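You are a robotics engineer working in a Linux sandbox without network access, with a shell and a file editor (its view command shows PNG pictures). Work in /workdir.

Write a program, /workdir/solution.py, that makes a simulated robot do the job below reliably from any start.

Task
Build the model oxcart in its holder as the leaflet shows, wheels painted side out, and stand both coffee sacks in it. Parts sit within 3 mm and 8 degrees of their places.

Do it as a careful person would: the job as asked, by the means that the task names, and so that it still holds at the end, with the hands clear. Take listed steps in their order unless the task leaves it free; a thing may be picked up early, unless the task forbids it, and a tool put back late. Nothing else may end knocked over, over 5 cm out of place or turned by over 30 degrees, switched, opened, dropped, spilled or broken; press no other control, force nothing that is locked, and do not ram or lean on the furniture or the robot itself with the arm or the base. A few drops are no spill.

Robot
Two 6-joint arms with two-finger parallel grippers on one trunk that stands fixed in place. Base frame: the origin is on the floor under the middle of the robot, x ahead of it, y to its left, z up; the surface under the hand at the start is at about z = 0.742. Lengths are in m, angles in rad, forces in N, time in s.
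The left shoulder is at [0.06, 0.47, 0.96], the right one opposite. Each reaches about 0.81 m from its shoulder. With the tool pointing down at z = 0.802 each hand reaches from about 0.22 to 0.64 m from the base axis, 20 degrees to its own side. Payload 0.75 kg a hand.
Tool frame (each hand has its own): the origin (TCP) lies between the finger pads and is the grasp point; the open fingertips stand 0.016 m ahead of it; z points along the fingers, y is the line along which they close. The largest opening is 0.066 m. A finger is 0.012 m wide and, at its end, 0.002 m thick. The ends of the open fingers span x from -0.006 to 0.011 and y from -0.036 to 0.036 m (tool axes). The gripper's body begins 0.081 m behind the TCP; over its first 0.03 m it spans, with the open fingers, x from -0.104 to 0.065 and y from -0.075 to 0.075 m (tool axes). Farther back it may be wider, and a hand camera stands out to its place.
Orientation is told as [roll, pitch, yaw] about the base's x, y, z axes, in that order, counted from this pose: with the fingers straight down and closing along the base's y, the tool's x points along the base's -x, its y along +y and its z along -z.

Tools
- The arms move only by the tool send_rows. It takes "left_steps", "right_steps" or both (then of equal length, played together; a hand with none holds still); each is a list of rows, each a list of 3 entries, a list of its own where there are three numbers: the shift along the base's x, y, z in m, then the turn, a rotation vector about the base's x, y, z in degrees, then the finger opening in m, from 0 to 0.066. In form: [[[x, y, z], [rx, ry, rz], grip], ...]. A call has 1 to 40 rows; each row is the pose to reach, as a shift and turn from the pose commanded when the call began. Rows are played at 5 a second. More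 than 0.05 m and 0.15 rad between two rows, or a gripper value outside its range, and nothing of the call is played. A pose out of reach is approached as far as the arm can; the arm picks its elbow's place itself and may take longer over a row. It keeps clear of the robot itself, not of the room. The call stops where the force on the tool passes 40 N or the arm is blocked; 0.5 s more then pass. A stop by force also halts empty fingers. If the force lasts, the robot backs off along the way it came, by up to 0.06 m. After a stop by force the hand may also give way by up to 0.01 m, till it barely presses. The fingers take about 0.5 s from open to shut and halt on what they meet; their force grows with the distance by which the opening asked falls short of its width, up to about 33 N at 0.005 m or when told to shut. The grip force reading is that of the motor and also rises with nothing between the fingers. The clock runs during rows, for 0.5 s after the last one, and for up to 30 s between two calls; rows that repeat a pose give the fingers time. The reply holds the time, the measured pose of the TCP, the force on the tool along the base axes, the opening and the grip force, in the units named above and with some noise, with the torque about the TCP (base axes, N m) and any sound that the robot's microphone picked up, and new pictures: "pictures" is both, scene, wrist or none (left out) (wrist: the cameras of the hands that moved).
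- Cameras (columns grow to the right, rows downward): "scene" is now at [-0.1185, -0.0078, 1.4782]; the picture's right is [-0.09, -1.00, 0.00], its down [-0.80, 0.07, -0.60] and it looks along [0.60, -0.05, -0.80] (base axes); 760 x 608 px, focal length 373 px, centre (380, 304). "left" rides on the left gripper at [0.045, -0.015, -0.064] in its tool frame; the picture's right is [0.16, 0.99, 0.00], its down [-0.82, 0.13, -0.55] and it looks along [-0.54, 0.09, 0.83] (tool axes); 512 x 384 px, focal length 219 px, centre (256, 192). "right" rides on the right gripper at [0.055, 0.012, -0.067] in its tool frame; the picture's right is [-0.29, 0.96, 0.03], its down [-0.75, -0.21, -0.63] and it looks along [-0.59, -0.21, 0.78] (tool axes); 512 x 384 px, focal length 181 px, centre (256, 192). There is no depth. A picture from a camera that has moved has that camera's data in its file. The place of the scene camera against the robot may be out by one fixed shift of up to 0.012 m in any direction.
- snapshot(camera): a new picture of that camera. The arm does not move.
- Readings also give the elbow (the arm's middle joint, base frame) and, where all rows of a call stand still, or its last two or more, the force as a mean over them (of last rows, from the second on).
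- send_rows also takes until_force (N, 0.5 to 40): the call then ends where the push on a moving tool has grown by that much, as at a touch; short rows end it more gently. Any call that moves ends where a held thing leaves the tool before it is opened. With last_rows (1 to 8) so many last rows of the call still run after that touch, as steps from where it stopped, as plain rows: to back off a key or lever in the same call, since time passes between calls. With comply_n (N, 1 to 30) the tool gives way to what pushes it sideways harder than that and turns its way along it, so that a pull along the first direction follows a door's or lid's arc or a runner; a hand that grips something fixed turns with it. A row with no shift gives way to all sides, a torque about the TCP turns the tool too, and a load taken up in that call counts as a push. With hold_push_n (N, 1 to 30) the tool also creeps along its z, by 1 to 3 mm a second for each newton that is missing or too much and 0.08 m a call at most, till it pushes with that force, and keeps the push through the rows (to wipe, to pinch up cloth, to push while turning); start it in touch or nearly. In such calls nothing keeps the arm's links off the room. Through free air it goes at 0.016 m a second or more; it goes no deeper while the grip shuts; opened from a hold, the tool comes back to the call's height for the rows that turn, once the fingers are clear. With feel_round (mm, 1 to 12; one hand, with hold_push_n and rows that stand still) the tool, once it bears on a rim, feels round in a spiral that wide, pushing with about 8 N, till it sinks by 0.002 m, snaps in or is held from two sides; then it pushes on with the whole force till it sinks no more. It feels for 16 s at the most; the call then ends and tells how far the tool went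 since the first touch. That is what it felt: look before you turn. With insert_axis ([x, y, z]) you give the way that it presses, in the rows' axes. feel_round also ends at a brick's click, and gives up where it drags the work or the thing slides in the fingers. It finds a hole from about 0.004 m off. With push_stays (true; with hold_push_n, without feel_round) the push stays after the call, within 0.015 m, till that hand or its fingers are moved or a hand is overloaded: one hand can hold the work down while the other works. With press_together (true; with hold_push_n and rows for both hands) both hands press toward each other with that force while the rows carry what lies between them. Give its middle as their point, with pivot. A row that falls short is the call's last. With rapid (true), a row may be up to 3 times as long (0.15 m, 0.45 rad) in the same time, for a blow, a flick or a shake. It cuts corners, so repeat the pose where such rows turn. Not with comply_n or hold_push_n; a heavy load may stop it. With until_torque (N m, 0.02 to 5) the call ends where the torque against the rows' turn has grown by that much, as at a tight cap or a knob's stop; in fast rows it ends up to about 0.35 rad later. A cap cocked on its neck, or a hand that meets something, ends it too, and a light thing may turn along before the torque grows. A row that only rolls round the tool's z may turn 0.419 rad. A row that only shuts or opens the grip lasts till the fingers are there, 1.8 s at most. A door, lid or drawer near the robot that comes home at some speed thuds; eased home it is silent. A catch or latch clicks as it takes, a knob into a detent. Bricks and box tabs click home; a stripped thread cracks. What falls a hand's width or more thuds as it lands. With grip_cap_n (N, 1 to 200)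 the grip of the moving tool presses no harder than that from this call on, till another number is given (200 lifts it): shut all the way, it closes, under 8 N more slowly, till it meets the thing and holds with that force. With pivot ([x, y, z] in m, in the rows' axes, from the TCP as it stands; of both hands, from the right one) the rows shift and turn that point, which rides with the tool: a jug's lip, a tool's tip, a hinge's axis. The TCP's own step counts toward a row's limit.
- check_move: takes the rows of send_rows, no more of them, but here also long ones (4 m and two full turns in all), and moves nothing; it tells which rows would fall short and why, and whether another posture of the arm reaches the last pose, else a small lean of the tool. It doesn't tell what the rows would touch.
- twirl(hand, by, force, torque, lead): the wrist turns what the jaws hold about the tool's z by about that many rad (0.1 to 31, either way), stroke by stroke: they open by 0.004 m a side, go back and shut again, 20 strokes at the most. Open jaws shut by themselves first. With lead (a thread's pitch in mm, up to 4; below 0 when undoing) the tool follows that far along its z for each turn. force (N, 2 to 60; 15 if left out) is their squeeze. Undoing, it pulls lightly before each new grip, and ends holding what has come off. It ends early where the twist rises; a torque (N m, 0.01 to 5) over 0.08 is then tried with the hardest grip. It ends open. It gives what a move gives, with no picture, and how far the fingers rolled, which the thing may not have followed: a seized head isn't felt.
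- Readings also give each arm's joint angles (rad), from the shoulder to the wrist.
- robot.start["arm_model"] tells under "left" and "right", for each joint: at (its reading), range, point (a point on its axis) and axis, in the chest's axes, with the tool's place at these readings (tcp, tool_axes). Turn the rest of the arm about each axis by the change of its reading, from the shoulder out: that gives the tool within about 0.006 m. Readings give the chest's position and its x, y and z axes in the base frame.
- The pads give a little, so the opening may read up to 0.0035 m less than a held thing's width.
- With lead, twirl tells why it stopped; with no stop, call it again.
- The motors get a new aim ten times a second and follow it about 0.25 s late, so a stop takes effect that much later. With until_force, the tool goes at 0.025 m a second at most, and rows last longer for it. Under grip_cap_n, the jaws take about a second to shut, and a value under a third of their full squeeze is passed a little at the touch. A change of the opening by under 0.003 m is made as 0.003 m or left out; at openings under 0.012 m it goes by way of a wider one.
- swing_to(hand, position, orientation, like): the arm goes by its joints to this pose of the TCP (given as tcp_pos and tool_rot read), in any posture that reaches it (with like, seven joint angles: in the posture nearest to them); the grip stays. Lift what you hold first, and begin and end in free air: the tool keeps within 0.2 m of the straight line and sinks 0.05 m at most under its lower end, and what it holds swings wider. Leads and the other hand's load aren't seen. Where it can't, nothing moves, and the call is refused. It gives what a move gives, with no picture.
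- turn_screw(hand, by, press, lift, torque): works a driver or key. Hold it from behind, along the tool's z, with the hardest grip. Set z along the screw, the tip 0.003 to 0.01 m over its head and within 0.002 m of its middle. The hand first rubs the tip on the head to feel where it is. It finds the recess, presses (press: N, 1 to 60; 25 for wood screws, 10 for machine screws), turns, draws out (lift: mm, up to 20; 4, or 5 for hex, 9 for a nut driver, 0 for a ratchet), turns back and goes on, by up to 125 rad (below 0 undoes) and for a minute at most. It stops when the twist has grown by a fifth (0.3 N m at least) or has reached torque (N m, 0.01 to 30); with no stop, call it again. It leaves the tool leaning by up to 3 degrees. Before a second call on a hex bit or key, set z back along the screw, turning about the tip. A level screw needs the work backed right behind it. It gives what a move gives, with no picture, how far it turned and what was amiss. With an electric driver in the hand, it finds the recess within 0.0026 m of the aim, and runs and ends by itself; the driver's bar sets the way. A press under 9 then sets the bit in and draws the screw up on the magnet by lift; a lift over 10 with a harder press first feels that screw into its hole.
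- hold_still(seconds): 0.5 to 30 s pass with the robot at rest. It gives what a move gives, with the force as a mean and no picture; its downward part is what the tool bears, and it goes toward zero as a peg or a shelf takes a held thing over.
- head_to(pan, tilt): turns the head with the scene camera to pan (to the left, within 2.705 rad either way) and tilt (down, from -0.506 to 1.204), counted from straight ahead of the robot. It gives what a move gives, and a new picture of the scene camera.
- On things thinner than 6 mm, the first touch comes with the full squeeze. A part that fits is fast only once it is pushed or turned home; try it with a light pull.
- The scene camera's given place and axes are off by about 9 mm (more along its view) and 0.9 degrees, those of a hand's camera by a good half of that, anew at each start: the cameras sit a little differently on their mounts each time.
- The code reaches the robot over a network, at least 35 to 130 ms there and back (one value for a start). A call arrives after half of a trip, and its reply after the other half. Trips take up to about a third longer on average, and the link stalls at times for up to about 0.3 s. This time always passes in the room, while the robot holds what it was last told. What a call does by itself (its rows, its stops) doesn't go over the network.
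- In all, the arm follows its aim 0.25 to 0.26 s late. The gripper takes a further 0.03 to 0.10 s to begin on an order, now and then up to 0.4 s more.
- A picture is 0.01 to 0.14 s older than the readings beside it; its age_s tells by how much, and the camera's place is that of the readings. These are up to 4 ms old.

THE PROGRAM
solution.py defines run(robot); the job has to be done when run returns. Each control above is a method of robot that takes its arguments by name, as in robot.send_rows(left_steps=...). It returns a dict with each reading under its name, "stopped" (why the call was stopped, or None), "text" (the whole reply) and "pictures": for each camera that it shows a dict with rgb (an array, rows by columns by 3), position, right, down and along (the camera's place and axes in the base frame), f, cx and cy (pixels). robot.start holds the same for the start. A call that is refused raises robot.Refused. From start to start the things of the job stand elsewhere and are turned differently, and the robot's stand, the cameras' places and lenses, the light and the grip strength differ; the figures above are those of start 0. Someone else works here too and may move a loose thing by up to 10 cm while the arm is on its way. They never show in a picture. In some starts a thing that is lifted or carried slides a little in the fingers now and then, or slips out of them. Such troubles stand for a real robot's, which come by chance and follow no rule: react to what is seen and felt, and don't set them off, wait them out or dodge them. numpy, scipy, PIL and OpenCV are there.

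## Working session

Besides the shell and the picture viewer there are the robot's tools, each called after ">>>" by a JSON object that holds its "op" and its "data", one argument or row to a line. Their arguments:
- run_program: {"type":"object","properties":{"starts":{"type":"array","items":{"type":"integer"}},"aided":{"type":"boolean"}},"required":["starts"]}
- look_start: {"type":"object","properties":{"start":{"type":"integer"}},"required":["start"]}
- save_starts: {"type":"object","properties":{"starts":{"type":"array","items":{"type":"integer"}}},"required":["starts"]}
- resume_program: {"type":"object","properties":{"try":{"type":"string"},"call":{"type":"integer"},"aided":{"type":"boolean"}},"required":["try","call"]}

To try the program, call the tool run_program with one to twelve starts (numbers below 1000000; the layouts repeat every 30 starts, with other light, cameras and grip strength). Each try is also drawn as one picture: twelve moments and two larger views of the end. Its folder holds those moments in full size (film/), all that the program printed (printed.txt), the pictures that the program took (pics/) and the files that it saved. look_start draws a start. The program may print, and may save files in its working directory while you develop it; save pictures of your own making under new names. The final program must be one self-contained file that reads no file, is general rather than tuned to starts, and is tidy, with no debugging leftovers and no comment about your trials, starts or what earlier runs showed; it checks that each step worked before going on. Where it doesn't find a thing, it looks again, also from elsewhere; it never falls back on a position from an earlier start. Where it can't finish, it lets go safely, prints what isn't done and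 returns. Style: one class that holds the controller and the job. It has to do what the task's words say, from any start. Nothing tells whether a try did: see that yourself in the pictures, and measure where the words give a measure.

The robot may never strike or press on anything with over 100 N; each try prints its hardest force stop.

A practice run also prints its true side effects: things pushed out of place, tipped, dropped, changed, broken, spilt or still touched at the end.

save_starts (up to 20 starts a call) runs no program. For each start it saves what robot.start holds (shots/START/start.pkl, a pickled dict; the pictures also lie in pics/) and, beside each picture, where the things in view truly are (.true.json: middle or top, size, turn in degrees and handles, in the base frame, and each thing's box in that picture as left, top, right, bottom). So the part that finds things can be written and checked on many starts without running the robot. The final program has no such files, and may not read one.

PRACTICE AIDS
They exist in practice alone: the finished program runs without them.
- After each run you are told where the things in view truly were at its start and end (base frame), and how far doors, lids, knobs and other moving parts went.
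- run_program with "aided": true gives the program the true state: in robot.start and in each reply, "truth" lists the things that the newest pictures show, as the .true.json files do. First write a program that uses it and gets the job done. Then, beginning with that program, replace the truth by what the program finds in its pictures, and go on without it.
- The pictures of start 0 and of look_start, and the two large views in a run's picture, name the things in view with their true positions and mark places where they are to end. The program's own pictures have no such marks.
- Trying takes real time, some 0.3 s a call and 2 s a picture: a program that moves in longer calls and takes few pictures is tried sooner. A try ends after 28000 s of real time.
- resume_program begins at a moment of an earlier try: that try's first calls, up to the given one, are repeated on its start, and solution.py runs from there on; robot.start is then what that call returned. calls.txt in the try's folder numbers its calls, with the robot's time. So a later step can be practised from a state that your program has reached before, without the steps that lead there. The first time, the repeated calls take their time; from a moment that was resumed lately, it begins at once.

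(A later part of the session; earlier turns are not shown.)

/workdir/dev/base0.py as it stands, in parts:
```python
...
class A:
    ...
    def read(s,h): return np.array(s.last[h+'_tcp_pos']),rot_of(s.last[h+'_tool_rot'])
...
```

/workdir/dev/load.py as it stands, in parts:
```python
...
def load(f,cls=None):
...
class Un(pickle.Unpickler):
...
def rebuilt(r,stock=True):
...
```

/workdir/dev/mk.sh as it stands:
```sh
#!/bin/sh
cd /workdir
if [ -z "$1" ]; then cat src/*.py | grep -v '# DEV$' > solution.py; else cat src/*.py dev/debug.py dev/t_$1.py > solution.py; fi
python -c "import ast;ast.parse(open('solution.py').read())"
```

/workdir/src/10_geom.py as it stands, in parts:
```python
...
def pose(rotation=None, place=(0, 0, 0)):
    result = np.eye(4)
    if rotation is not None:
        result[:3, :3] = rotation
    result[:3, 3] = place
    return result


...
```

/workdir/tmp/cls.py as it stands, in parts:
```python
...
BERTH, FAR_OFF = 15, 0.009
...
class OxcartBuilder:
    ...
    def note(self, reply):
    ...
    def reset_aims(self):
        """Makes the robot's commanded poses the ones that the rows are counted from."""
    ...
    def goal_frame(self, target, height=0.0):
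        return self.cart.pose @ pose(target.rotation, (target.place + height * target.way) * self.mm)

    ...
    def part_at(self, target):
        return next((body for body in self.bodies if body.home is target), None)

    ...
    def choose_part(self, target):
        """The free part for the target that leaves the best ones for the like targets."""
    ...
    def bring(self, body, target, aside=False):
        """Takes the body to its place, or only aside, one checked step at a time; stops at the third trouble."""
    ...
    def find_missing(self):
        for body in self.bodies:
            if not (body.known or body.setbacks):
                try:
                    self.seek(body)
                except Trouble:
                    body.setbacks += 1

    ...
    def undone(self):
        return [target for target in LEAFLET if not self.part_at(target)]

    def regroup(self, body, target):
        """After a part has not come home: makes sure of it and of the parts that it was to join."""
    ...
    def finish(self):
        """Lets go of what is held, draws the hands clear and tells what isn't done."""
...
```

```bash
cd /workdir && cat src/60_see.py | sed -n 1,400p
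```

```text
    # ------------------------------------------------------------ seeing

    @staticmethod
    def stated_eye(picture):
        left, _, right = np.linalg.svd(np.array([picture["right"], picture["down"], picture["along"]]).T)
        return pose(left @ right, picture["position"])

    def eye(self, view, tuning, stray):
        """The camera's pose when it took the view."""
        if view.camera == "scene":
            return view.stated @ nudged(np.eye(4), tuning[MOUNT["scene"]] + stray)
        tool = links(view.camera, view.read[view.camera] + tuning[OFFSETS[view.camera]] + stray)[2]
        return tool @ self.arms[view.camera].mount @ nudged(np.eye(4), tuning[MOUNT[view.camera]])

    def snap(self, camera):
        picture = self.order(self.robot.snapshot, camera=camera)["pictures"][camera]
        view = Record(camera=camera, rgb=np.ascontiguousarray(picture["rgb"], np.uint8), f=float(picture["f"]),
                      centre=np.array([picture["cx"], picture["cy"]], np.float32) - 0.5,
                      stated=self.stated_eye(picture), cache={},
                      stray={"scene": np.zeros(6), **{side: arm.stray for side, arm in self.arms.items()}},
                      read={side: arm.read for side, arm in self.arms.items()},
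                      gap={side: arm.gap for side, arm in self.arms.items()})
        self.register(view)
        self.latest[camera] = view
        return view

    def register(self, view):
        """Notes in the view where its camera and the robot's parts were."""
        view.eye, view.robot = self.eye(view, self.tuning, view.stray[view.camera]), []
        for side in SIDES:
            solids = arm_solids(side, view.read[side] + self.tuning[OFFSETS[side]] + view.stray[side], view.gap[side])
            view.robot += solids[:2] if side == view.camera else solids

    def sight(self, view, body, margin=0.3):
        """A body in a view, with what may stand in front of it."""
        others = [(*self.solid(other), 0 if other.kind in ("wheel", *SEATS) else margin)
                  for other in self.bodies if other.known and other is not body]
        others += [(*solid, 0.8) for solid in view.robot]
        solids = [self.solid(body)] + others
        rays = np.array([apply(solid[1], solid[0].middle) for solid in solids]) - view.eye[:3, 3]
        radii = np.array([1.1 * MM * solid[0].radius for solid in solids]) + 0.005
        cones = np.where(radii < norm(rays), np.arcsin(np.minimum(radii / norm(rays), 1)), np.pi)
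        ahead = ((np.arccos(np.clip(unit(rays) @ unit(rays[0]), -1, 1)) < cones + cones[0])
                 & (norm(rays) - radii < norm(rays[0]) + radii[0]))
        return Record(view=view, body=body, shape=body.shape,
                      screens=[(shape, np.linalg.inv(matrix) @ view.eye, swell)
                               for shape, matrix, swell in itertools.compress(others, ahead[1:])])

    def showing(self, view, body):
        """How much of the body's outline is in sight, less where it all runs one way."""
        edges = visible_edges(view, body.shape, inverse(view.eye) @ self.solid(body)[1], self.sight(view, body).screens)
        return 2 * np.sqrt(abs(np.linalg.det(edges.normal.T @ edges.normal)))

    def fit(self, views, doubts, rounds=3):
        """Lays bodies on the views without changing anything yet; doubts pairs each with its spread."""
        bodies = [body for body, _ in doubts]
        sights = [self.sight(view, body) for view in views for body in bodies]
        postures = {id(view.stray[side]): view.stray[side] for view in views
                    for side in [view.camera] + [body.holder.side for body in bodies if body.holder]}

        def unpack(values):
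            twists = values.reshape(-1, 6)
            return ({key: stray + twist for (key, stray), twist in zip(postures.items(), twists)},
                    [self.displaced(body, twist) for body, twist in zip(bodies, twists[len(postures):])])

        def place_all(values):
            (strays, frames), placed = unpack(values), []
            for view in views:
                back = inverse(self.eye(view, self.tuning, strays[id(view.stray[view.camera])]))
                for body, frame in zip(bodies, frames):
                    if body.holder:
                        side = body.holder.side
                        joints = view.read[side] + self.tuning[OFFSETS[side]] + strays[id(view.stray[side])]
                        frame = links(side, joints)[2] @ frame
                    placed.append(back @ scaled(frame, self.tuning[SCALE]))
            return np.array(placed)

        spread = np.concatenate([STRAY] * len(postures)
                                + [np.multiply(doubt, [MM] * 3 + [DEG] * 3) for _, doubt in doubts])
        values = fit_models(sights, place_all, np.zeros(len(spread)), np.diag(spread ** 2), rounds)[0]
        strays, frames = unpack(values)
        for sight, matrix in zip(sights, place_all(values)):
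            sight.placed = matrix
        results = []
        for body, frame in zip(bodies, frames):
            own = [sight for sight in sights if sight.body is body and sight.count >= 6]
            weights = np.sqrt([sight.count for sight in own])
            weights /= weights.sum() + 1e-6
            scores = np.array([sight.score for sight in own]) / PLAIN_EDGES.get(body.kind, 1)
            results.append(Record(frame=frame, strays=list(zip(postures.values(), strays.values())), own=own,
                                  sights=sights,  # DEV
                                  score=weights @ scores, count=sum(sight.count for sight in own),
                                  worst=scores[[sight.count >= 60 for sight in own]].min(initial=1),
                                  backing=weights @ [sight.edges.backing.mean() for sight in own]))
        return results

    def look(self, body, views, doubt, guides=()):
        """Corrects the poses of the body, its guides and the arms from the views; tells whether it shows there."""
        doubts = [(body, doubt)] + [(guide, SEATED) for guide in guides]
        results = self.fit(views, doubts + [(self.cart, FIXED)])[:-1]
        poor = [result.score < 0.8 for result in results]
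        if any(poor):
            wider = [(other, np.multiply(spread, 3 if bad else 1)) for (other, spread), bad in zip(doubts, poor)]
            wider = self.fit(views, wider + [(self.cart, FIXED)], 4)[:-1]
            if sum(new.backing - old.backing for new, old in zip(wider, results)) > 0.05:
                results = wider
        self.seen = results[0]  # DEV
        if body.kind == "post" and results[0].score > 0.3 and self.turn_post(body, results[0]):
            raise Trouble("the post's grooves lie otherwise")
        needed = SHOWS - 0.04 * min(len(body.mishaps), 3)
        if results[0].score < needed or body.holder and results[0].worst < 0.8 * needed:
            return False
        for stray, value in results[0].strays:
            stray[:] = value
        body.pose = results[0].frame
        for guide, result in zip(guides, results[1:]):
            earlier, guide.pose = guide.pose, result.frame
            if result.score < SHOWS or (np.abs(self.offset(guide, guide.home)) > (3, 3, 8)).any():
                guide.pose = earlier
        for view in views:
            self.register(view)
        return True

    def displaced(self, body, twist):
        """The body's pose shifted, and turned about its core; a post's faces stay flat on the fingers."""
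        core = shift(body.shape.core * self.mm)
        frame = nudged(body.pose @ core, twist)
        skew = wrap(bearing(frame[1]), QUARTER)
        if body.holder and body.kind == "post" and abs(skew) < 15 * DEG:
            frame = frame @ pose(rz(skew))
        return frame @ inverse(core)

    def viewpoints(self, arm, target, heading, lean, distance, roll=None, avoid=(), margin=20, subjects=()):
        """Joint angles from which the hand's camera sees the target and the subjects about as wished, best first."""
        lens = apply(arm.mount, self.tuning[MOUNT[arm.side]][:3])
        grid = np.array(list(itertools.product(np.arange(-6, 6) * 25 * DEG, np.arange(-3, 4) * 12 * DEG)))
        gazes = np.array([aim(heading + a, np.clip(lean + b, 0, 80 * DEG)) for a, b in grid])
        rolls = np.array([rz(k * np.pi / 6) @ ry(0.28) for k in range(12)])
        ranges = distance * np.array([1, 1.25, 1.6, 2.2])
        tools = np.zeros((len(gazes), len(rolls), len(ranges), 4, 4))
        tools[..., :3, :3] = (gazes[:, None] @ rolls)[:, :, None]
        eyes = target - gazes[:, None, None, :, 2] * ranges[:, None] + 0 * tools[..., :3, 3]
        tools[..., :3, 3] = eyes - tools[..., :3, :3] @ lens
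        joints = joints_for(arm.side, tools)
        cost = (0.3 * strain(joints) + 8 * (1 - gazes[:, :, 2] @ aim(heading, lean)[:, 2])[:, None, None]
                + 3 * np.log(ranges / distance))
        cost += np.nan_to_num(0.15 * np.abs(joints - self.joints(arm)).max(axis=-1) if roll is None
                              else 0.5 * np.abs(joints[..., 5] - roll))
        obstacles = self.obstacles(arm) + list(avoid)
        screens = self.scenery(self.cart, *subjects) + (list(avoid) or self.robot_solids(OTHER[arm.side]))
        for shape, matrix in screens:
            back = np.linalg.inv(matrix)
            if distance_to(shape, apply(back, [target]))[0] > 0:
                hidden = cast(shape, apply(back, target), apply(back, eyes[:, 0].reshape(-1, 3))) < 1
                cost += 5 * hidden.reshape(-1, 1, len(ranges))
        view, found = Record(**vars(self.latest[arm.side])), []
        view.gap = {side: other.gap for side, other in self.arms.items()}
        for index in np.argsort(cost, axis=None)[:400]:
            choice = joints.reshape(-1, 6)[index]
            if np.isfinite(choice).all() and self.arm_room(arm, choice, obstacles, margin + 1) >= margin:
                view.read = {side: choice - self.tuning[OFFSETS[side]] if other is arm else other.read
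                             for side, other in self.arms.items()}
                self.register(view)
                gain = sum(np.log(10 + self.showing(view, body)) for body in subjects)
                found.append((cost.flat[index] - gain, choice))
                if len(found) >= (50 if subjects else 11):
                    break
        if not found:
            raise Trouble("nowhere to look from")
        return [choice for _, choice in sorted(found, key=lambda entry: entry[0])[::10]]

    def peer(self, arm, point, turned, lean, distance, **wishes):
        """Brings a hand's camera to look at a point, turned from the arm's own heading by so many degrees."""
        heading = bearing(point - SHOULDERS[arm.side]) + turned * np.sign(SHOULDERS[arm.side][1]) * DEG
        if not arm.held and arm.grip < WIDE and self.arm_room(arm, self.joints(arm), self.obstacles(arm), 31) > 30:
            self.set_grip(arm, WIDE)
        self.travel(arm, *self.viewpoints(arm, point, heading, lean * DEG, distance, **wishes))

    def views_of(self, point, distance, subjects=()):
        """Pictures of a point from several sides, by each free hand that gets near it."""
        views = []
        for side, arm in self.arms.items():
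            for wish in ((-50, 50), (0, 20), (50, 50)) if norm(point - SHOULDERS[side]) < 0.85 and not arm.held else ():
                with contextlib.suppress(Trouble):
                    self.make_way(arm)
                    self.peer(arm, point, *self.rng.normal(wish, 7), distance, margin=35, subjects=subjects)
                    views.append(self.snap(side))
        return views or [self.snap("scene")]

    def tour(self, scatter=0.0):
        """Yields views of the cart and of the whole table, taken from above anything that may stand there."""
        unknown = (make_shape([(box((150, 950), 700, (0, 105)), "plain")], spacing=50), scaled(shift(self.table * UP)))
        for arm in self.arms.values():
            self.make_way(arm)
            side = np.sign(SHOULDERS[arm.side][1])
            for x, y, turned, lean, distance, roll in SURVEY:
                point = (apply(self.cart.pose, [x * MM, 0, -0.03]) if y is None
                         else np.array([x * MM, side * y * MM, self.table]))
                with contextlib.suppress(Trouble):
                    self.peer(arm, self.rng.normal(point, [0.04 * scatter, 0.04 * scatter, 0]),
                              *self.rng.normal((turned, lean), (20 * scatter, 8 * scatter)), distance * MM,
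                              roll=side * roll * DEG, avoid=[unknown], margin=30)
                    yield self.snap(arm.side)
            self.park(arm)

    # ------------------------------------------------------------ calibrating

    @staticmethod
    def cart_frame(tuning):
        return pose(rz(tuning[CART][3]), tuning[CART][:3])

    def adopt(self, tuning):
        self.tuning = tuning
        self.cart.pose = self.cart_frame(tuning)
        self.table = self.cart.pose[2, 3] - BED_HEIGHT * self.mm

    def fit_mount(self, arm, views):
        """Finds where the camera sits on the hand from the fingers in its pictures, and returns the doubt."""
        sights = [Record(view=view, shape=SHAPES["finger tip"], screens=(), matrix=matrix)
                  for view in views for _, matrix in fingers_at(np.eye(4), view.gap[arm.side])]

        def place_all(values):
            return np.array([inverse(arm.mount @ nudged(np.eye(4), values)) @ sight.matrix for sight in sights])

        results = []
        for place in itertools.product((-7, 0, 7), (-7, 0, 7), (-12, 0, 12)):
            prior = np.diag([3, 3, 5, 6, 6, 6]) ** 2 * 1e-6
            found = fit_models(sights, place_all, np.r_[place, 0, 0, 0] * MM, prior, 4)
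            results.append((np.mean([darkness(sight) for sight in sights]), found))
        self.tuning[MOUNT[arm.side]], doubt = max(results, key=lambda result: result[0])[1]
        return doubt + np.diag([0.3, 0.3, 0.3, 2, 2, 2]) ** 2 * 1e-6

    def learn_from(self, view, doubt):
        """Corrects the tuning from the cart in one view, and returns the doubt that is left."""
        self.register(view)
        sight = self.sight(view, self.cart, 4)

        def place_all(values):
            return (inverse(self.eye(view, values, values[35:])) @ scaled(self.cart_frame(values), values[SCALE]))[None]

        joint = np.diag(np.r_[np.zeros(35), STRAY ** 2])
        joint[:35, :35] = doubt
        values, joint = fit_models([sight], place_all, np.r_[self.tuning, np.zeros(6)], joint, 4)
        view.score = sight.score
        if sight.count < 60 or sight.score < 0.6:
            return doubt
        self.adopt(values[:35])
        return joint[:35, :35]

    def find_leaflet(self, view, yaws):
        """Finds the place and size of the leaflet, which stands in the arms' way."""
        def place_all(values):
            return (inverse(view.eye) @ scaled(pose(rz(values[2]), [*values[:2], self.table]), values[3]))[None]

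        self.register(view)
        leaflet, results = self.add_body("leaflet"), []
        for frame in self.search(self.chart([view]), leaflet.shape, yaws):
            leaflet.pose = frame
            sight, values = self.sight(view, leaflet), np.r_[frame[:2, 3], bearing(frame[:, 0]), 1]
            for doubt in (1, 0.4):
                prior = np.diag([0.015, 0.015, 0.04, 0.04]) ** 2 * doubt ** 2
                values, _ = fit_models([sight], place_all, values, prior)
            results.append((sight.score * sight.count, values))
        x, y, yaw, leaflet.size = max(results, key=lambda result: result[0])[1]
        leaflet.pose, leaflet.known = pose(rz(yaw), [x, y, self.table]), True
        return leaflet

    def calibrate(self):
        """Finds the cart, and with it the model's size and the errors of the joints and cameras."""
        scene = self.snap("scene")
        chart, yaws = self.chart([scene]), [rz(angle * DEG) for angle in range(-40, 41, 4)]
        self.cart = self.add_body("cart", self.search(chart, SHAPES["cart"], yaws)[0])
        self.tuning[CART] = np.r_[self.cart.pose[:3, 3], bearing(self.cart.pose[:, 0])]
        first = np.diag(FIRST_DOUBT) ** 2
        fingers = {side: [] for side in SIDES}
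        for side, arm in self.arms.items():
            for opening in (0.025, WIDE):
                self.set_grip(arm, opening)
                fingers[side].append(self.snap(side))
            first[MOUNT[side], MOUNT[side]] = self.fit_mount(arm, fingers[side])
        doubt, views = self.learn_from(scene, first), [scene]
        leaflet, first_eye = self.find_leaflet(scene, yaws), scene.eye
        for view in self.tour():
            views.append(view)
            doubt = self.learn_from(view, doubt)
        doubt = first / 4
        for side, arm in self.arms.items():
            fingers[side][-1].rgb = np.uint8(np.mean([view.rgb for view in views if view.camera == side], axis=0))
            doubt[MOUNT[side], MOUNT[side]] = self.fit_mount(arm, fingers[side]) / 4
        for view in sorted(views, key=lambda view: -view.score):
            doubt = self.learn_from(view, doubt)
        leaflet.pose = self.eye(scene, self.tuning, 0) @ inverse(first_eye) @ leaflet.pose
        for view in views:
            self.register(view)
        return views
```

```bash
cd /workdir && cat dev/near.py; ls runs/043_start271; cat runs/043_start271/printed.txt | head -40; tail -5 runs/043_start271/calls.txt; cat solution.py | head -30
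```

```text
# near.py RUN_START x y z half FROM TO maxdist [every]: crops round a point from pictures taken near it
import sys,glob,json,cv2,numpy as np,os
r,s=sys.argv[1].split('_');d=f'/workdir/runs/{r}_start{s}/';P=np.array(list(map(float,sys.argv[2:5])))/1e3;half=float(sys.argv[5])/1e3
fs=sorted((int(os.path.basename(f).split('_')[0]),f) for f in glob.glob(d+'pics/*.png'))[3:]
calls=[int(l.split()[0]) for l in open(d+'calls.txt') if 'snapshot' in l];T=[];S=240
for c,(n,f) in zip(calls,fs):
    if int(sys.argv[6])<=c<=int(sys.argv[7]):
        j=json.load(open(f[:-3]+'json'));q=np.array([j['right'],j['down'],j['along']])@(P-j['position']);p=q[:2]/q[2]*j['f']+[j['cx'],j['cy']];h=half*j['f']/max(q[2],.03);k=S/2/h
        if q[2]<0.03 or np.linalg.norm(q)>float(sys.argv[8])/1e3 or not(0<p[0]<512 and 0<p[1]<384): continue
        im=cv2.warpAffine(cv2.imread(f),np.array([[k,0,-k*(p[0]-h)],[0,k,-k*(p[1]-h)]]),(S,S),flags=cv2.INTER_CUBIC);im=np.uint8(255*(im/255)**.75);cv2.putText(im,f"{c}{f.split('_')[-1][0]}",(3,14),0,.5,(255,255,255),1);T.append(im)
print(len(T),len(calls),len(fs));T=T[::int(sys.argv[9]) if len(sys.argv)>9 else 1][:24]
while len(T)%6: T.append(T[0]*0)
cv2.imwrite('/workdir/tmp/m.png',np.vstack([np.hstack(T[i:i+6]) for i in range(0,len(T),6)]))
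calls.txt
film
film.png
pics
printed.txt
r.pkl
solution.py
{'left_tcp_pos': [0.4642, 0.1318, 0.8223], 'left_tool_rot': [-0.029, 0.971, 0.871], 'left_contact_force': [-1.5, 1.1, 2.0], 'left_wrist_torque': [-0.03, 0.13, -0.06], 'left_finger_gap': 0.0097, 'left_gripper_force': 33.3, 'left_joint angles': [0.391, 0.983, 0.0, 1.08, 0.922, 1.499, 0.997], 'left_elbow': [0.321, 0.3619, 1.0769]}
{'name': 'painted wheel', 'centre': [0.456, 0.096, 0.787], 'size': [0.102, 0.102, 0.022], 'yaw': -173.0, 'tilt': 91, 'foot_top_z': [0.715, 0.858]}
{'name': 'axle collar', 'centre': [0.469, -0.042, 0.789], 'size': [0.02, 0.019, 0.008], 'yaw': 7.0, 'tilt': 89, 'foot_top_z': [0.776, 0.802]}
{'name': 'painted wheel', 'centre': [0.467, -0.026, 0.789], 'size': [0.102, 0.102, 0.022], 'yaw': -15.0, 'tilt': 89, 'foot_top_z': [0.735, 0.842]}
{'name': 'axle collar', 'centre': [0.454, 0.113, 0.787], 'size': [0.02, 0.019, 0.008], 'yaw': 4.0, 'tilt': 91, 'foot_top_z': [0.773, 0.8]}
{'name': 'linchpin', 'centre': [0.455, 0.123, 0.808], 'size': [0.011, 0.011, 0.032], 'yaw': -38.0, 'tilt': 1, 'foot_top_z': [0.792, 0.823]}
385 853.3 s snapshot
386 855.9 s send_rows
387 856.0 s snapshot
388 856.1 s snapshot
389 856.3 s snapshot
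import pickle
def run(robot):
    out=[robot.start]
    print({k:v for k,v in robot.start.items() if k.startswith("left_")})
    for c in ("left","right","scene"):
        r=robot.snapshot(camera=c);out.append(r)
    T={(t["name"],tuple(t["centre"])):t for r in out for t in r.get("truth") or []}
    for t in T.values():
        if abs(t["centre"][0]-.46)<.03 and -.06<t["centre"][1]<.15: print({k:v for k,v in t.items() if k!="box"})
    pickle.dump(out,open("r.pkl","wb"))
```

```bash
cd /workdir && python dev/near.py 041_271 455 120 795 40 425 530 400 && sed -n 425,470p runs/041_start271/calls.txt | tr '\n' ';'
```

```text
45 356 356
425 894.2 s snapshot;426 897.0 s send_rows;427 897.1 s snapshot;428 897.2 s snapshot;429 899.4 s send_rows;430 901.0 s send_rows;431 901.1 s snapshot;432 901.3 s snapshot;433 903.3 s send_rows;434 903.4 s snapshot;435 903.5 s snapshot;436 905.9 s send_rows;437 906.0 s snapshot;438 906.2 s snapshot;439 908.2 s send_rows;440 908.3 s snapshot;441 908.5 s snapshot;442 909.8 s send_rows;443 911.2 s send_rows;444 913.9 s send_rows;445 914.0 s snapshot;446 914.1 s snapshot;447 921.5 s send_rows;448 927.8 s send_rows;449 927.9 s snapshot;450 929.5 s send_rows;451 937.1 s send_rows;452 937.2 s snapshot;453 947.1 s send_rows;454 951.8 s send_rows;455 951.9 s snapshot;456 960.7 s send_rows;457 962.5 s send_rows;458 969.7 s send_rows;459 969.9 s snapshot;460 972.5 s send_rows;461 972.6 s snapshot;462 978.3 s send_rows;463 978.5 s snapshot;464 986.0 s send_rows;465 990.9 s send_rows;466 991.0 s snapshot;467 996.4 s send_rows;468 996.5 s snapshot;469 1001.1 s send_rows;470 1001.3 s snapshot;
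```

View /workdir/tmp/m.png

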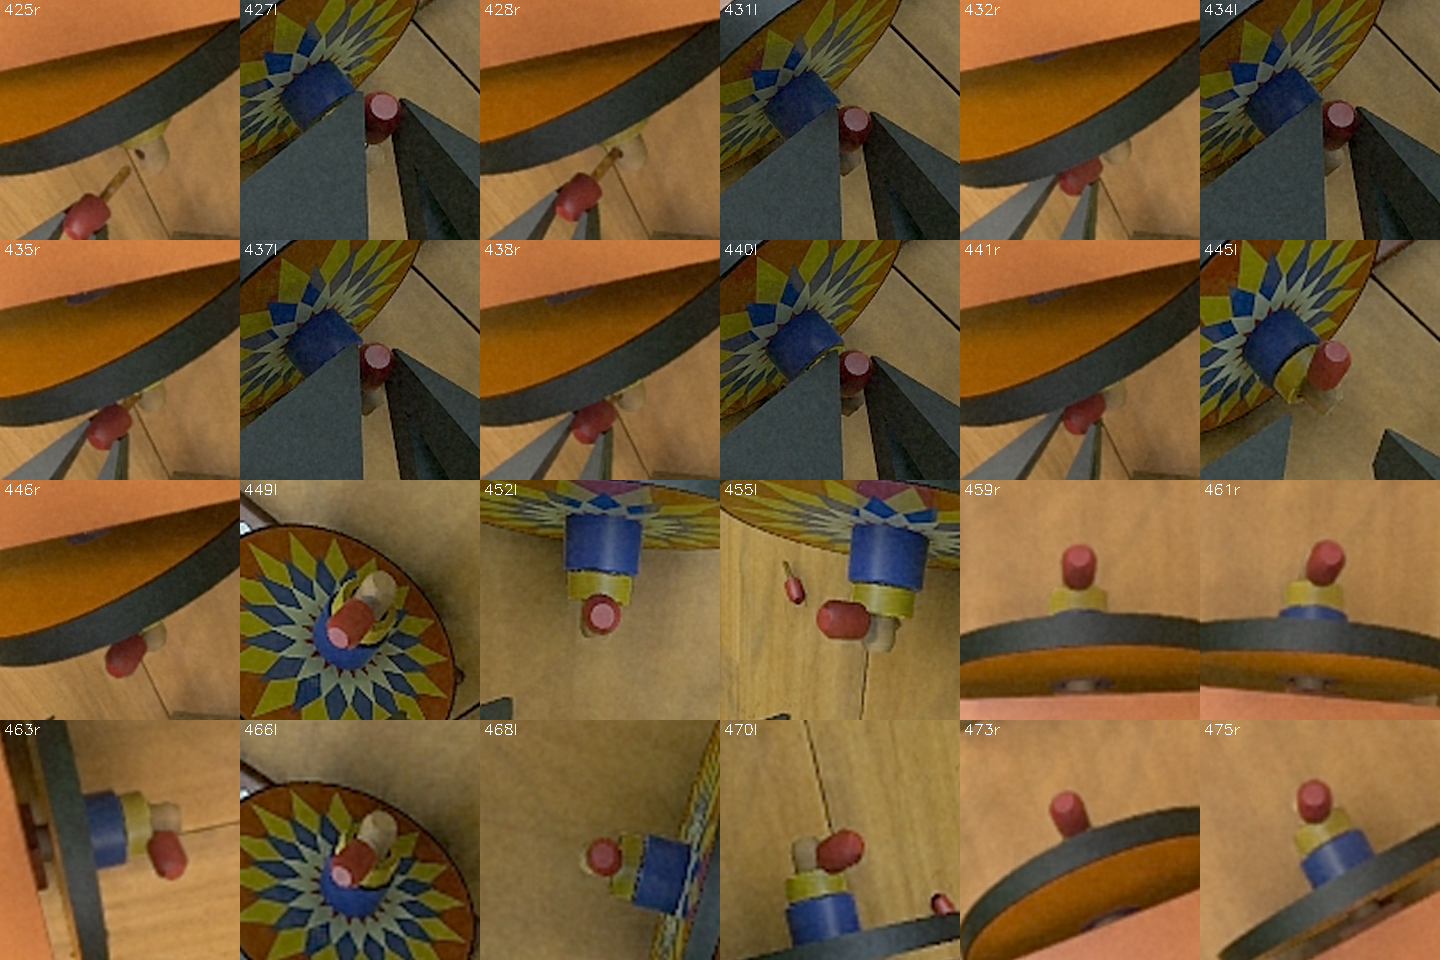

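```bash
cd /workdir && cat > dev/t_res.py <<'E'
def test(b):
    global LIMIT,UNTIL
    LIMIT,UNTIL=14,7000
    with open('/workdir/tmp/rebuilt_041_271.pkl','rb') as f: st=Un(f).load()
    vars(b).update(st);b.troubles=0;ROBOT.n=463;b.note(ROBOT.start);b.berth=BERTH
    for a in b.arms.values(): a.grip=WIDE;a.held=None
    b.reset_aims()
    for n in range(5):
        t=LEAFLET[n];x=b.choose_part(t);x.pose=b.goal_frame(t,3*(n==4));x.entered=t;x.home=t if n<4 else None;x.known=True
    b.regroup(x,t)
    while not b.part_at(LEAFLET[5]):
        b.find_missing();t=b.undone()[0];x=b.choose_part(t)
        if not b.bring(x,t): b.regroup(x,t)
    b.finish()
E
dev/mk.sh res; cat src/65_find.py; python - <<'E'
exec(open('/workdir/dev/load.py').read())
b=rebuilt('041_271')
for x in b.bodies: print(x.kind,x.known,None if x.pose is None else (x.pose[:3,3]*1e3).round(), sorted(vars(x))==sorted(vars(b.bodies[-1])))
print(sorted(vars(b)), sorted(vars(b.bodies[-1])))
for n in range(5):
    t=LEAFLET[n];x=b.choose_part(t);print(x.kind,x.pose[:3,3]*1e3);x.pose=b.goal_frame(t,3*(n==4));x.entered=t;x.home=t if n<4 else None;x.known=True
E
```

```text
    # ------------------------------------------------------------ finding things

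    def chart(self, views, centre=(0, 0, 0), radius=2.0, ceiling=0.03):
        """The spots close below a ceiling on which things may lie, and how sharply each view shows them."""
        cells = np.array(list(itertools.product(range(60, 280), range(-215, 215))))
        cells = cells[norm(cells * 0.003 - centre[:2]) < radius]
        spots = np.c_[cells * 0.003, np.full(len(cells), self.table)]
        scenery = self.scenery()
        if scenery:
            fall = free_way(scenery, spots + ceiling * UP, spots)
            kept = (fall > 0) & (fall * ceiling < 0.031)
            cells, spots = cells[kept], (spots + np.outer(1 - fall, ceiling * UP))[kept]
        sharp = np.zeros((len(views), len(spots)), np.float32)
        for view, row in zip(views, sharp):
            seen = apply(inverse(view.eye), spots + 0.007 * UP)
            shown = np.flatnonzero((seen[:, 2] > 0.05) & in_frame(view, project(view, seen), 8))
            shown = shown[free_way(scenery + view.robot, view.eye[:3, 3], spots[shown] + 0.007 * UP) == 1]
            row[shown] = view.f * MM / norm(seen[shown])
        return Record(views=views, cells=cells, spots=spots, sharp=sharp)

    def resting(self, shape, rotation, spot):
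        """The pose of a shape that lies with its core over a spot."""
        offset = -rotation @ shape.core
        offset[2] = -(shape.corners @ rotation[2]).min()
        return pose(rotation, spot + offset * self.mm)

    def is_vacant(self, shape, frame, *without):
        inner = scaled(frame, self.tuning[SCALE]) @ shift(shape.core) * [0.7, 0.7, 0.7, 1] @ shift(-shape.core)
        return clearance([(shape, inner)], self.scenery(*without), 0) > -1

    def search(self, chart, shape, rotations, count=8):
        """The poses on the chart at which the shape matches the views best."""
        stride = 1 if shape.radius < 25 else 2
        keep = (chart.cells % stride == 0).all(axis=1)
        spots, weight = chart.spots[keep], np.minimum(chart.sharp[:, keep], 1)
        weight *= (-chart.sharp[:, keep]).argsort(axis=0).argsort(axis=0) < 6
        if shape.solids[0][1] in ("red", "yellow"):
            height = apply(self.resting(shape, rotations[0], np.zeros(3)), shape.core * self.mm)
            tint = np.zeros(len(spots))
            for view, row in zip(chart.views, weight):
                pixels = (project(view, apply(inverse(view.eye), spots[row > 0] + height)) / 2).astype(int)
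                paints = paint_map(view, 2, PAINTS.index(shape.solids[0][1]))
                tint[row > 0] += row[row > 0] * paints[tuple(np.clip(pixels[:, ::-1], 0, np.array(paints.shape) - 1).T)]
            weight *= tint > 38 * weight.sum(axis=0)
        spots, weight = spots[weight.any(axis=0)], weight[:, weight.any(axis=0)]
        ratings = np.zeros((len(rotations), len(spots)))
        tiles = spots[:, :2] // (0.1 if len(chart.views) > 1 else 0.2) @ [1, 100]
        for tile in np.unique(tiles):
            index = np.flatnonzero(tiles == tile)
            middle = spots[index].mean(axis=0)
            for rotation, rating in zip(rotations, ratings):
                matrix = scaled(self.resting(shape, rotation, middle), self.tuning[SCALE])
                sums = np.zeros((2, len(index)))
                for view, row in zip(chart.views, weight[:, index]):
                    if row.any():
                        step = int(np.clip(round(2.2 * stride * view.f * MM / norm(view.eye[:3, 3] - middle)), 1, 5))
                        offsets = (spots[index[row > 0]] - middle) @ view.eye[:3, :3]
                        rated = slide_over(view, shape, inverse(view.eye) @ matrix, offsets, step)
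                        sums[:, row > 0] += row[row > 0] * rated
                rating[index] = sums[0] / (sums[1] + 0.3)
        found = []
        while len(found) < count and ratings.size and ratings.max() > 0.03:
            which, spot = np.unravel_index(ratings.argmax(), ratings.shape)
            frame = self.resting(shape, rotations[which], spots[spot])
            vacant = self.is_vacant(shape, frame)
            if vacant:
                found.append(frame)
                self.rated = getattr(self, 'rated', []) + [ratings.max()]  # DEV
            ratings[:, norm(spots - spots[spot]) < (np.clip(0.6 * shape.radius, 12, 30) if vacant else 7) * MM] = 0
        return found

    def best_views(self, views, body):
        return sorted(views, key=lambda view: self.showing(view, body))[-8:]

    def examine(self, body, views, doubt):
        """The best fit of a body near its pose to the views that show it best."""
        views, first, core, results = self.best_views(views, body), body.pose, shift(body.shape.core * self.mm), []
        for rotation in [UPRIGHT] + MISTAKES.get(body.kind, []):
            body.pose = first @ core @ pose(rotation) @ inverse(core)
            results += self.fit(views, [(body, doubt)])
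        body.pose = first
        return max(results, key=lambda result: result.score + result.backing + 0.12 * (result is results[0]))

    @staticmethod
    def turn_post(post, result):
        """Turns the post's pose by quarter turns till its grooves lie where all views so far show them."""
        post.signs = post.signs + sum(groove_signs(sight) for sight in result.own)
        striped = (post.signs[0] - 0.15 * post.signs[1]) / (post.signs[1] + 0.3)
        quarters = np.argmax(striped + np.roll(striped, -1))
        post.pose, post.signs = post.pose @ pose(rz(quarters * QUARTER)), np.roll(post.signs, -quarters, axis=1)
        return quarters

    def locate(self, bodies, charts, views, lies):
        """Looks for bodies of one kind on the charts; a doubtful find only tells where to look next."""
        body = bodies[0]
        shape = ROUGH.get(body.kind, body.shape)
        if body.kind in SEATS:
            shape = make_shape(shape.solids + [(points + part.seat, paint) for part in self.carried(body)
                                               for points, paint in ROUGH.get(part.kind, part.shape).solids])
        rotations = [rz(angle * DEG) @ rotation for rotation, period in lies
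                     for angle in np.arange(0, period, min(22.5, 500 / shape.radius))]
        results = []
        self.rated = []  # DEV
        for frame in (frame for chart in charts for frame in self.search(chart, shape, rotations, 3 + 2 * len(bodies))):
            trial = Record(**{**vars(body), "pose": frame, "shape": shape if body.kind in SEATS else body.shape})
            results.append(self.examine(trial, views, (3, 3, 1, 0.3, 0.3, 250 / shape.radius)))
        self.tried = results  # DEV
        for result in results:
            result.doubt = 1.5 / np.sqrt(result.count + 1)
            result.sure = result.score > 0.55 + result.doubt
        missing = list(bodies)
        for result in sorted(results, key=lambda result: result.doubt - result.backing - result.sure):
            if missing and result.score > 0.45 and self.is_vacant(body.shape, result.frame):
                found = missing.pop(0)
                found.pose, found.known = result.frame, result.sure

    def rummage(self, body, charts, views):
        """Looks on the charts for a body that has come to rest askew, and may have pushed loose parts away."""
        rotations, needed = [turn(vector) for vector in self.rng.normal(0, 1.4, (300, 3))], 0.76
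        loose = [other for other in self.loose_parts() if other.kind != body.kind]
        for frame in [frame for chart in charts
                      for frame in self.search(chart, ROUGH.get(body.kind, body.shape), rotations)]:
            for _ in range(4):
                result = self.examine(Record(**{**vars(body), "pose": frame}), views, ASKEW)
                frame = result.frame
            merit = result.score - 1.5 / np.sqrt(result.count + 1)
            self.merits = getattr(self, 'merits', []) + [merit]  # DEV
            if merit > needed and self.is_vacant(body.shape, frame, *loose):
                body.pose, needed = frame, merit
        body.known = needed > 0.76

    def check_neighbours(self, body, views):
        """Notes which of the loose parts round a body are no longer where they were."""
        for other in self.loose_parts():
            if other is not body and norm(self.middle(other) - self.middle(body)) < 0.12:
                result = self.examine(other, views, LYING)
                self.merits = [other.kind, result.score, result.count]  # DEV
                other.known = result.score > 0.55 or result.count < 150

    def find_stock(self, stand, views):
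        """Finds the parts that a stand holds."""
        parts = self.carried(stand) if stand.known else []
        for part in parts:
            part.pose, part.known, part.signs = stand.pose @ shift(np.array(part.seat) * self.mm), True, 0
        for part in parts:
            for _ in range(2):
                result = self.examine(part, views, (1, 1, 0.5, 1, 1, 3))
                if result.score < 0.75:
                    result = max(result, self.examine(part, views, (6, 6, 0.5, 3, 3, 2)), key=lambda fit: fit.backing)
                part.pose = result.frame
                if part.kind != "post" or not self.turn_post(part, result):
                    break
            part.score = result.score  # DEV
            if result.score < SHOWS:
                part.stocked, part.known = None, False

    def seek(self, body):
        """Looks for a body: where it was, round about, then all over the table and closely at what is most like it."""
        for arm in self.arms.values():
            if body.kind == "collar" and self.wears_ring(arm):
                return self.pull_off(body, arm)
        sought = body.stocked or body
        last_seen = sought.pose
        for other in [sought] + self.carried(sought):
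            other.known = False
        for far in (False, True, False):
            far = far or sought.pose is None
            centre, radius = (np.zeros(3), 2.0) if far else (self.middle(sought), 0.16)
            views = list(self.tour(1.0)) if far else self.views_of(centre, 0.2, [sought])
            if not far and sought.kind not in SEATS:
                result = self.examine(sought, views, LET_GO)
                if result.score > 0.7:
                    sought.pose = result.frame
                    sought.known = self.look(sought, views, LET_GO)
            if not sought.known:
                sought.entered, sought.signs = None, 0
                charts = [self.chart(views, centre, radius, ceiling) for ceiling in (0.03, 0.1)]
                self.locate([sought], charts, views, LIES[sought.kind])
                if not sought.known and sought.kind not in SEATS:
                    self.rummage(sought, charts, views)
            if sought.known:
                self.find_stock(sought, views)
                self.check_neighbours(sought, views)
                break
        else:
            sought.pose = sought.pose if last_seen is None else last_seen
        if not body.known:
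            body.stocked = body.stand if sought is body else body.stocked
            raise Trouble(f"the {body.kind} is lost")

    def take_stock(self, views):
        """Finds the stands with their parts, then the loose parts."""
        for kind, seats in SEATS.items():
            stand = self.add_body(kind)
            for name, seat in seats:
                part = self.add_body(name)
                part.stand, part.stocked, part.seat = stand, stand, seat
            self.locate([stand], [self.chart(views[:1])], views, LIES[kind])
            area, stand.known = (self.middle(stand), 0.07) if stand.known else (), False
            self.locate([stand], [self.chart(views, *area)], views, LIES[kind])
            self.find_stock(stand, views)
        for group in ({"wheel": 2, "yoke": 1, "sack": 2}, {"collar": 2, "pin": 3}):
            chart = self.chart(views)
            for kind, count in group.items():
                self.locate([self.add_body(kind) for _ in range(count)], [chart], views, LIES[kind][:1])
        self.outline_table()

    def outline_table(self):
        """Notes the part of the table that is sure to be there: that between the things on it."""
        feet = np.vstack([apply(matrix, shape.corners) for shape, matrix in self.scenery()])
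        self.tabletop = ConvexHull(feet[feet[:, 2] < self.table + 0.01, :2]).equations
base plate True [0. 0. 0.] True
cart True [459.  36. 812.] True
leaflet True [ 608. -293.  751.] True
block True [469. 329. 732.] True
post True [456. 398. 756.] False
post True [465. 352. 756.] False
post True [473. 306. 756.] False
post True [482. 261. 756.] False
rack True [ 493. -144.  733.] True
side board True [486. -89. 741.] False
end board True [ 491. -125.  741.] False
side board True [ 496. -162.  741.] False
end board True [ 502. -199.  740.] False
wheel True [321. 120. 733.] True
wheel True [ 361. -224.  733.] True
yoke True [580. 278. 732.] True
sack True [ 451. -336.  733.] True
sack True [ 319. -336.  733.] True
collar True [573.  -7. 732.] True
collar True [476. 206. 733.] True
pin True [606. 118. 738.] True
pin True [321. 288. 738.] True
pin True [263. 435. 738.] True
['arms', 'berth', 'bodies', 'cart', 'latest', 'rng', 'table', 'tabletop', 'tuning'] ['entered', 'holder', 'home', 'kind', 'known', 'mishaps', 'origin', 'pose', 'pressed', 'setbacks', 'shape', 'signs', 'size', 'stand', 'stocked']
wheel [320.96 120.26 732.72]
wheel [ 361.09 -224.19  732.68]
collar [475.95 205.85 732.99]
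collar [573.12  -6.98 732.14]
pin [320.84 287.81 738.21]
```

>>> {"op": "resume_program", "data": {
  "try": "041_start271",
  "call": 463,
  "aided": true
}}

```text
start 271: the program ran to its end; ended at 2311 s after 514 calls; force stops 0; side effects: none; picture: runs/044_start271/film.png
truly, at the start (base frame, m): painted wheel middle [0.323, 0.119, 0.744], turned -103.0 degrees; axle collar middle [0.478, 0.205, 0.737], turned -127.0 degrees; painted wheel middle [0.364, -0.226, 0.744], turned -99.0 degrees; axle collar middle [0.575, -0.009, 0.737], turned -146.0 degrees; grooved post middle [0.458, 0.396, 0.782], turned 101.0 degrees; grooved post middle [0.467, 0.351, 0.782], turned 101.0 degrees; grooved post middle [0.476, 0.305, 0.782], turned 5.0 degrees; grooved post middle [0.484, 0.259, 0.782], turned 101.0 degrees; linchpin middle [0.265, 0.431, 0.738], turned 158.0 degrees; linchpin middle [0.322, 0.285, 0.738], turned 135.0 degrees; side board middle [0.488, -0.09, 0.767], turned 8.0 degrees; side board middle [0.498, -0.164, 0.767], turned 8.0 degrees; end board middle [0.493, -0.127, 0.767], turned -172.0 degrees; end board middle [0.503, -0.2, 0.767], turned -172.0 degrees; ox yoke middle [0.583, 0.276, 0.743], turned -104.0 degrees; little coffee sack middle [0.322, -0.338, 0.766], turned 97.0 degrees
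truly, at the end (base frame, m): painted wheel middle [0.455, 0.096, 0.787], turned -174.0 degrees; axle collar middle [0.47, -0.043, 0.787], turned 6.0 degrees; painted wheel middle [0.468, -0.027, 0.787], turned 6.0 degrees; grooved post middle [0.458, 0.396, 0.782], turned 101.0 degrees; grooved post middle [0.467, 0.351, 0.782], turned 101.0 degrees; grooved post middle [0.476, 0.305, 0.782], turned 5.0 degrees; grooved post middle [0.484, 0.259, 0.782], turned 101.0 degrees; linchpin middle [0.321, -0.11, 0.738], turned -116.0 degrees; linchpin middle [0.471, -0.054, 0.791], turned 111.0 degrees; side board middle [0.485, -0.116, 0.767], turned 6.0 degrees; side board middle [0.493, -0.187, 0.767], turned 6.0 degrees; end board middle [0.489, -0.15, 0.767], turned -174.0 degrees; end board middle [0.497, -0.224, 0.767], turned -174.0 degrees; ox yoke middle [0.519, -0.052, 0.743], turned -14.0 degrees; little coffee sack middle [0.322, -0.338, 0.766], turned 97.0 degrees; little coffee sack middle [0.453, -0.339, 0.766], turned -87.0 degrees
A wheel seems to stand a little off its place.
(press)co (press)pi Setback: the pin isn't where it was.
Setback: the fingers missed the pin.
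Setback: the pin doesn't show in the hand.
pi*** FAILED Setback: the pin doesn't show in the hand.
pi* FAILED Setback: the pin isn't in its place.
pi* FAILED Setback: the pin isn't in its place.
pi* FAILED (press)pi Not done: post, post, post, post, side board, side board, end board, end board, yoke, pin, sack, sack.
calls 977 clock 2311 real 1364 wait 1088 cpu 260
```

```bash
cd /workdir && cat dev/lg.sh; grep -v "^\[[0-9]* [0-9]*s\]   look" runs/044_start271/log.txt | cut -c1-170 | head -220
```

```text
#!/bin/sh
# lg.sh RUN START [N] [all]
f=/workdir/runs/$1_start$2/log.txt
if [ -z "$4" ]; then grep "^\[" $f | grep -v "  look\|offset\|Traceback\|\] stock\|  gap\|DONE" | sed 's/ [0-9]*s\]//;s/^\[//' | uniq -f1 | tail -${3:-10} | cut -c1-150; else grep "^\[" $f | grep -v "Traceback\|\] stock" | sed 's/ [0-9]*s\] */ /;s/^\[//;s/, / /g' | awk -v a=$3 -v b=$4 '$1>=a&&$1<=b' | cut -c1-190; fi
[479 1022s] SEEK pin True ([450.6, 123.8, 796.8], [-0.1, 0.1, 1.0]) []
[479 1022s] REVIEW
[493 1070s]   offset [0.0, 0.0, 0.0]
[493 1070s]   offset [0.0, 0.0, 0.0]
[493 1070s]   offset [4.9, 1.4, 0.6]
[509 1124s]   offset [4.3, 1.2, 0.3]
[509 1124s]   offset [0.0, 0.0, 0.0]
[509 1124s]   offset [0.0, 0.0, 0.0]
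[509 1124s]   offset [4.3, 1.2, 2.0]
[525 1189s]   offset [4.4, 1.3, 1.9]
[525 1189s]   offset [4.4, 1.3, 1.9]
[525 1189s] PLAN press collar pL35
[534 1211s]   gap 19.4 of 20.26
[534 1211s]   offset [4.1, 0.7, 1.7]
[543 1228s]   offset [2.9, 1.4, 0.5]
[545 1228s]   offset [2.4, 1.7, 3.1]
[545 1228s]   offset [2.4, 1.7, 3.1]
[546 1230s]   offset [-0.3, 2.0, 0.2]
[546 1230s]   offset [-0.3, 2.0, 0.2]
[548 1230s]   offset [-0.6, 2.1, 2.8]
[553 1235s]   offset [-0.4, 2.2, 2.8]
[553 1235s]   offset [-0.4, 2.2, 2.8]
[553 1235s]   offset [0.6, 0.5, 2.1]
[553 1235s] DONE collar
[553 1235s]   offset [4.1, 2.1, 7.0]
[553 1235s] PLAN press pin pL11
[566 1262s]   gap 9.7 of 10.59
[566 1262s]   offset [-1.7, 0.7, 4.1]
[575 1278s]   sag 1.17
[576 1281s]   offset [3.5, 1.5, 0.2]
[578 1281s]   sag 1.81
[578 1281s]   offset [3.7, 1.3, 0.4]
[578 1281s]   offset [3.7, 1.3, 0.4]
[579 1283s]   offset [0.1, 1.3, 0.3]
[579 1283s]   offset [0.1, 1.3, 0.3]
[581 1283s]   sag 2.65
[581 1283s]   offset [0.2, 1.9, 1.0]
[586 1288s]   offset [0.3, 1.6, 0.9]
[586 1288s]   offset [0.3, 1.6, 0.9]
[586 1288s]   offset [0.3, 1.1, 2.1]
[586 1288s] DONE pin
[586 1288s] PLAN 5 pin  pL33>lL33>pR33>fR-57d4 [263.5, 434.6, 737.6]
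[599 1324s]   gap 9.7 of 10.59
[601 1327s] PLAN 5 pin  lL31>pR33>fR-57d4 [262.1, 434.6, 774.3]
[611 1360s] PLAN 5 pin  pR35>fR-57d4 [361.1, -112.4, 757.3]
[615 1380s] TROUBLE the pin isn't where it was
[631 1429s] SEEK pin True ([323.3, -99.5, 738.7], [0.8, -0.6, -0.0]) [(0.81, 297), (0.38, 243), (0.5, 263), (0.46, 272), (0.41, 245), (0.19, 61), (0.15, 31), (0.19, 17), 
[631 1429s] PLAN 5 pin  pR-33>fR57d4 [323.3, -99.5, 738.7]
[644 1462s]   gap 23.9 of 10.59
[646 1466s] TROUBLE the fingers missed the pin
[647 1467s] PLAN 5 pin  pR-44>fR46d4 [324.3, -100.8, 738.2]
[662 1488s]   gap 12.3 of 10.59
[664 1491s] PLAN 5 pin  fR46d4 [315.6, -110.0, 770.0]
[673 1513s]   offset [37.1, 2.4, 0.4]
[673 1513s] TROUBLE the pin doesn't show in the hand
[674 1517s]   gap 12.2 of 10.59
[676 1517s] FAILED pin
[676 1517s] REVIEW
[683 1537s]   offset [0.0, 0.0, 0.0]
[683 1537s]   offset [0.0, 0.0, 0.0]
[683 1537s]   offset [0.6, 0.9, 0.6]
[683 1537s]   offset [0.0, 0.0, 0.0]
[683 1537s]   offset [0.0, 0.0, 0.0]
[683 1537s]   offset [2.0, 0.9, 2.4]
[689 1553s]   offset [2.1, 1.0, 0.6]
[689 1553s] PLAN 5 pin  fR46d4 [341.4, -513.3, 1085.6]
[698 1582s]   offset [38.2, 2.3, 0.3]
[698 1582s] TROUBLE the pin doesn't show in the hand
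[699 1585s]   gap 11.2 of 13.2
[701 1585s] FAILED pin
[701 1585s] REVIEW
[708 1611s]   offset [0.6, 0.9, 0.6]
[708 1611s]   offset [0.6, 0.9, 0.6]
[708 1611s]   offset [0.2, 1.1, 0.3]
[708 1611s]   offset [2.1, 1.0, 0.6]
[708 1611s]   offset [2.1, 1.0, 0.6]
[708 1611s]   offset [1.9, 0.9, 1.3]
[708 1611s] PLAN 5 pin  fR46d4 [341.7, -513.0, 1085.3]
[719 1644s]   sag -0.44
[720 1647s]   offset [15.6, 1.4, 0.5]
[722 1647s]   sag -0.24
[722 1647s]   offset [15.7, 3.0, 4.9]
[722 1647s]   offset [15.7, 3.0, 4.9]
[723 1649s]   offset [8.4, 1.7, 0.3]
[724 1651s]   offset [3.8, 0.8, 0.2]
[724 1651s]   offset [3.8, 0.8, 0.2]
[726 1651s]   sag -0.29
[726 1651s]   offset [3.2, 1.3, 1.2]
[731 1656s]   offset [2.6, 1.4, 1.1]
[731 1656s]   offset [2.6, 1.4, 1.1]
[731 1656s]   offset [-0.6, 2.5, 1.5]
[747 1708s]   offset [1.2, 7.7, 5.0]
[747 1708s] TROUBLE the pin isn't in its place
[747 1708s] FAILED pin
[816 1900s] SEEK pin True ([321.6, -109.7, 738.4], [0.9, -0.5, 0.0]) [(0.9, 348), (0.73, 128), (0.4, 86), (0.42, 255), (0.46, 119), (0.33, 330), (0.39, 433), (0.36, 382),
[816 1900s] REVIEW
[830 1962s]   offset [0.2, 1.1, 0.3]
[830 1962s]   offset [0.2, 1.1, 0.3]
[830 1962s]   offset [0.3, 1.1, 0.3]
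[830 1962s]   offset [1.9, 0.9, 1.3]
[830 1962s]   offset [1.9, 0.9, 1.3]
[830 1962s]   offset [1.9, 0.5, 0.9]
[830 1962s] PLAN 5 pin  pL-22>lL-22>pR-33>fR57d4 [606.3, 118.1, 738.3]
[839 2000s]   gap 9.7 of 10.59
[841 2003s] PLAN 5 pin  lL-23>pR-33>fR57d4 [604.4, 119.5, 772.1]
[848 2024s] PLAN 5 pin  pR-33>fR57d4 [305.0, 154.2, 739.6]
[857 2048s]   gap 9.7 of 10.59
[859 2050s] PLAN 5 pin  fR58d4 [305.3, 153.6, 768.4]
[869 2073s]   sag -0.2
[870 2075s]   offset [17.3, 1.4, 0.3]
[872 2075s]   sag 1.08
[872 2075s]   offset [17.5, 0.9, 1.1]
[876 2079s]   sag 0.2
[877 2082s]   offset [14.7, 0.4, 0.3]
[879 2082s]   sag 0.22
[879 2082s]   offset [15.0, 0.9, 0.9]
[879 2082s]   offset [15.0, 0.9, 0.9]
[880 2084s]   offset [8.9, 1.0, 0.2]
[881 2085s]   offset [4.9, 1.1, 0.7]
[881 2085s]   offset [4.9, 1.1, 0.7]
[883 2085s]   sag 0.43
[883 2085s]   offset [4.5, 0.5, 0.1]
[888 2091s]   offset [4.2, 0.3, 0.1]
[888 2091s]   offset [4.2, 0.3, 0.1]
[888 2091s]   offset [4.6, 1.2, 5.2]
[903 2138s]   offset [4.2, 1.4, 5.1]
[903 2138s] TROUBLE the pin isn't in its place
[903 2138s] FAILED pin
[917 2176s] SEEK pin True ([468.1, -52.2, 796.8], [-0.0, -0.1, 1.0]) [(0.94, 107)]
[917 2176s] REVIEW
[931 2213s]   offset [0.3, 1.1, 0.3]
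[931 2213s]   offset [0.3, 1.1, 0.3]
[931 2213s]   offset [0.4, 0.8, 0.3]
[931 2213s]   offset [1.9, 0.5, 0.9]
[931 2213s]   offset [1.9, 0.5, 0.9]
[931 2213s]   offset [2.2, 0.4, 2.2]
[945 2257s]   offset [2.2, 0.7, 2.8]
[945 2257s]   offset [4.1, 1.5, 5.4]
[945 2257s] PLAN press pin pR11
[956 2275s]   gap 9.7 of 10.59
[956 2275s]   offset [7.4, 2.5, 5.1]
[964 2289s]   sag 0.21
[965 2291s]   offset [3.8, 1.2, 0.5]
[967 2291s]   sag 1.62
[967 2291s]   offset [4.0, 0.8, 0.5]
[967 2291s]   offset [4.0, 0.8, 0.5]
[968 2293s]   offset [1.6, 0.4, 0.2]
[968 2293s]   offset [1.6, 0.4, 0.2]
[970 2293s]   sag 0.92
[970 2293s]   offset [2.0, 0.6, 2.5]
[975 2299s]   offset [2.0, 0.4, 2.4]
[975 2299s]   offset [2.0, 0.4, 2.4]
[975 2299s]   offset [0.3, 0.7, 2.2]
[975 2299s] DONE pin
```

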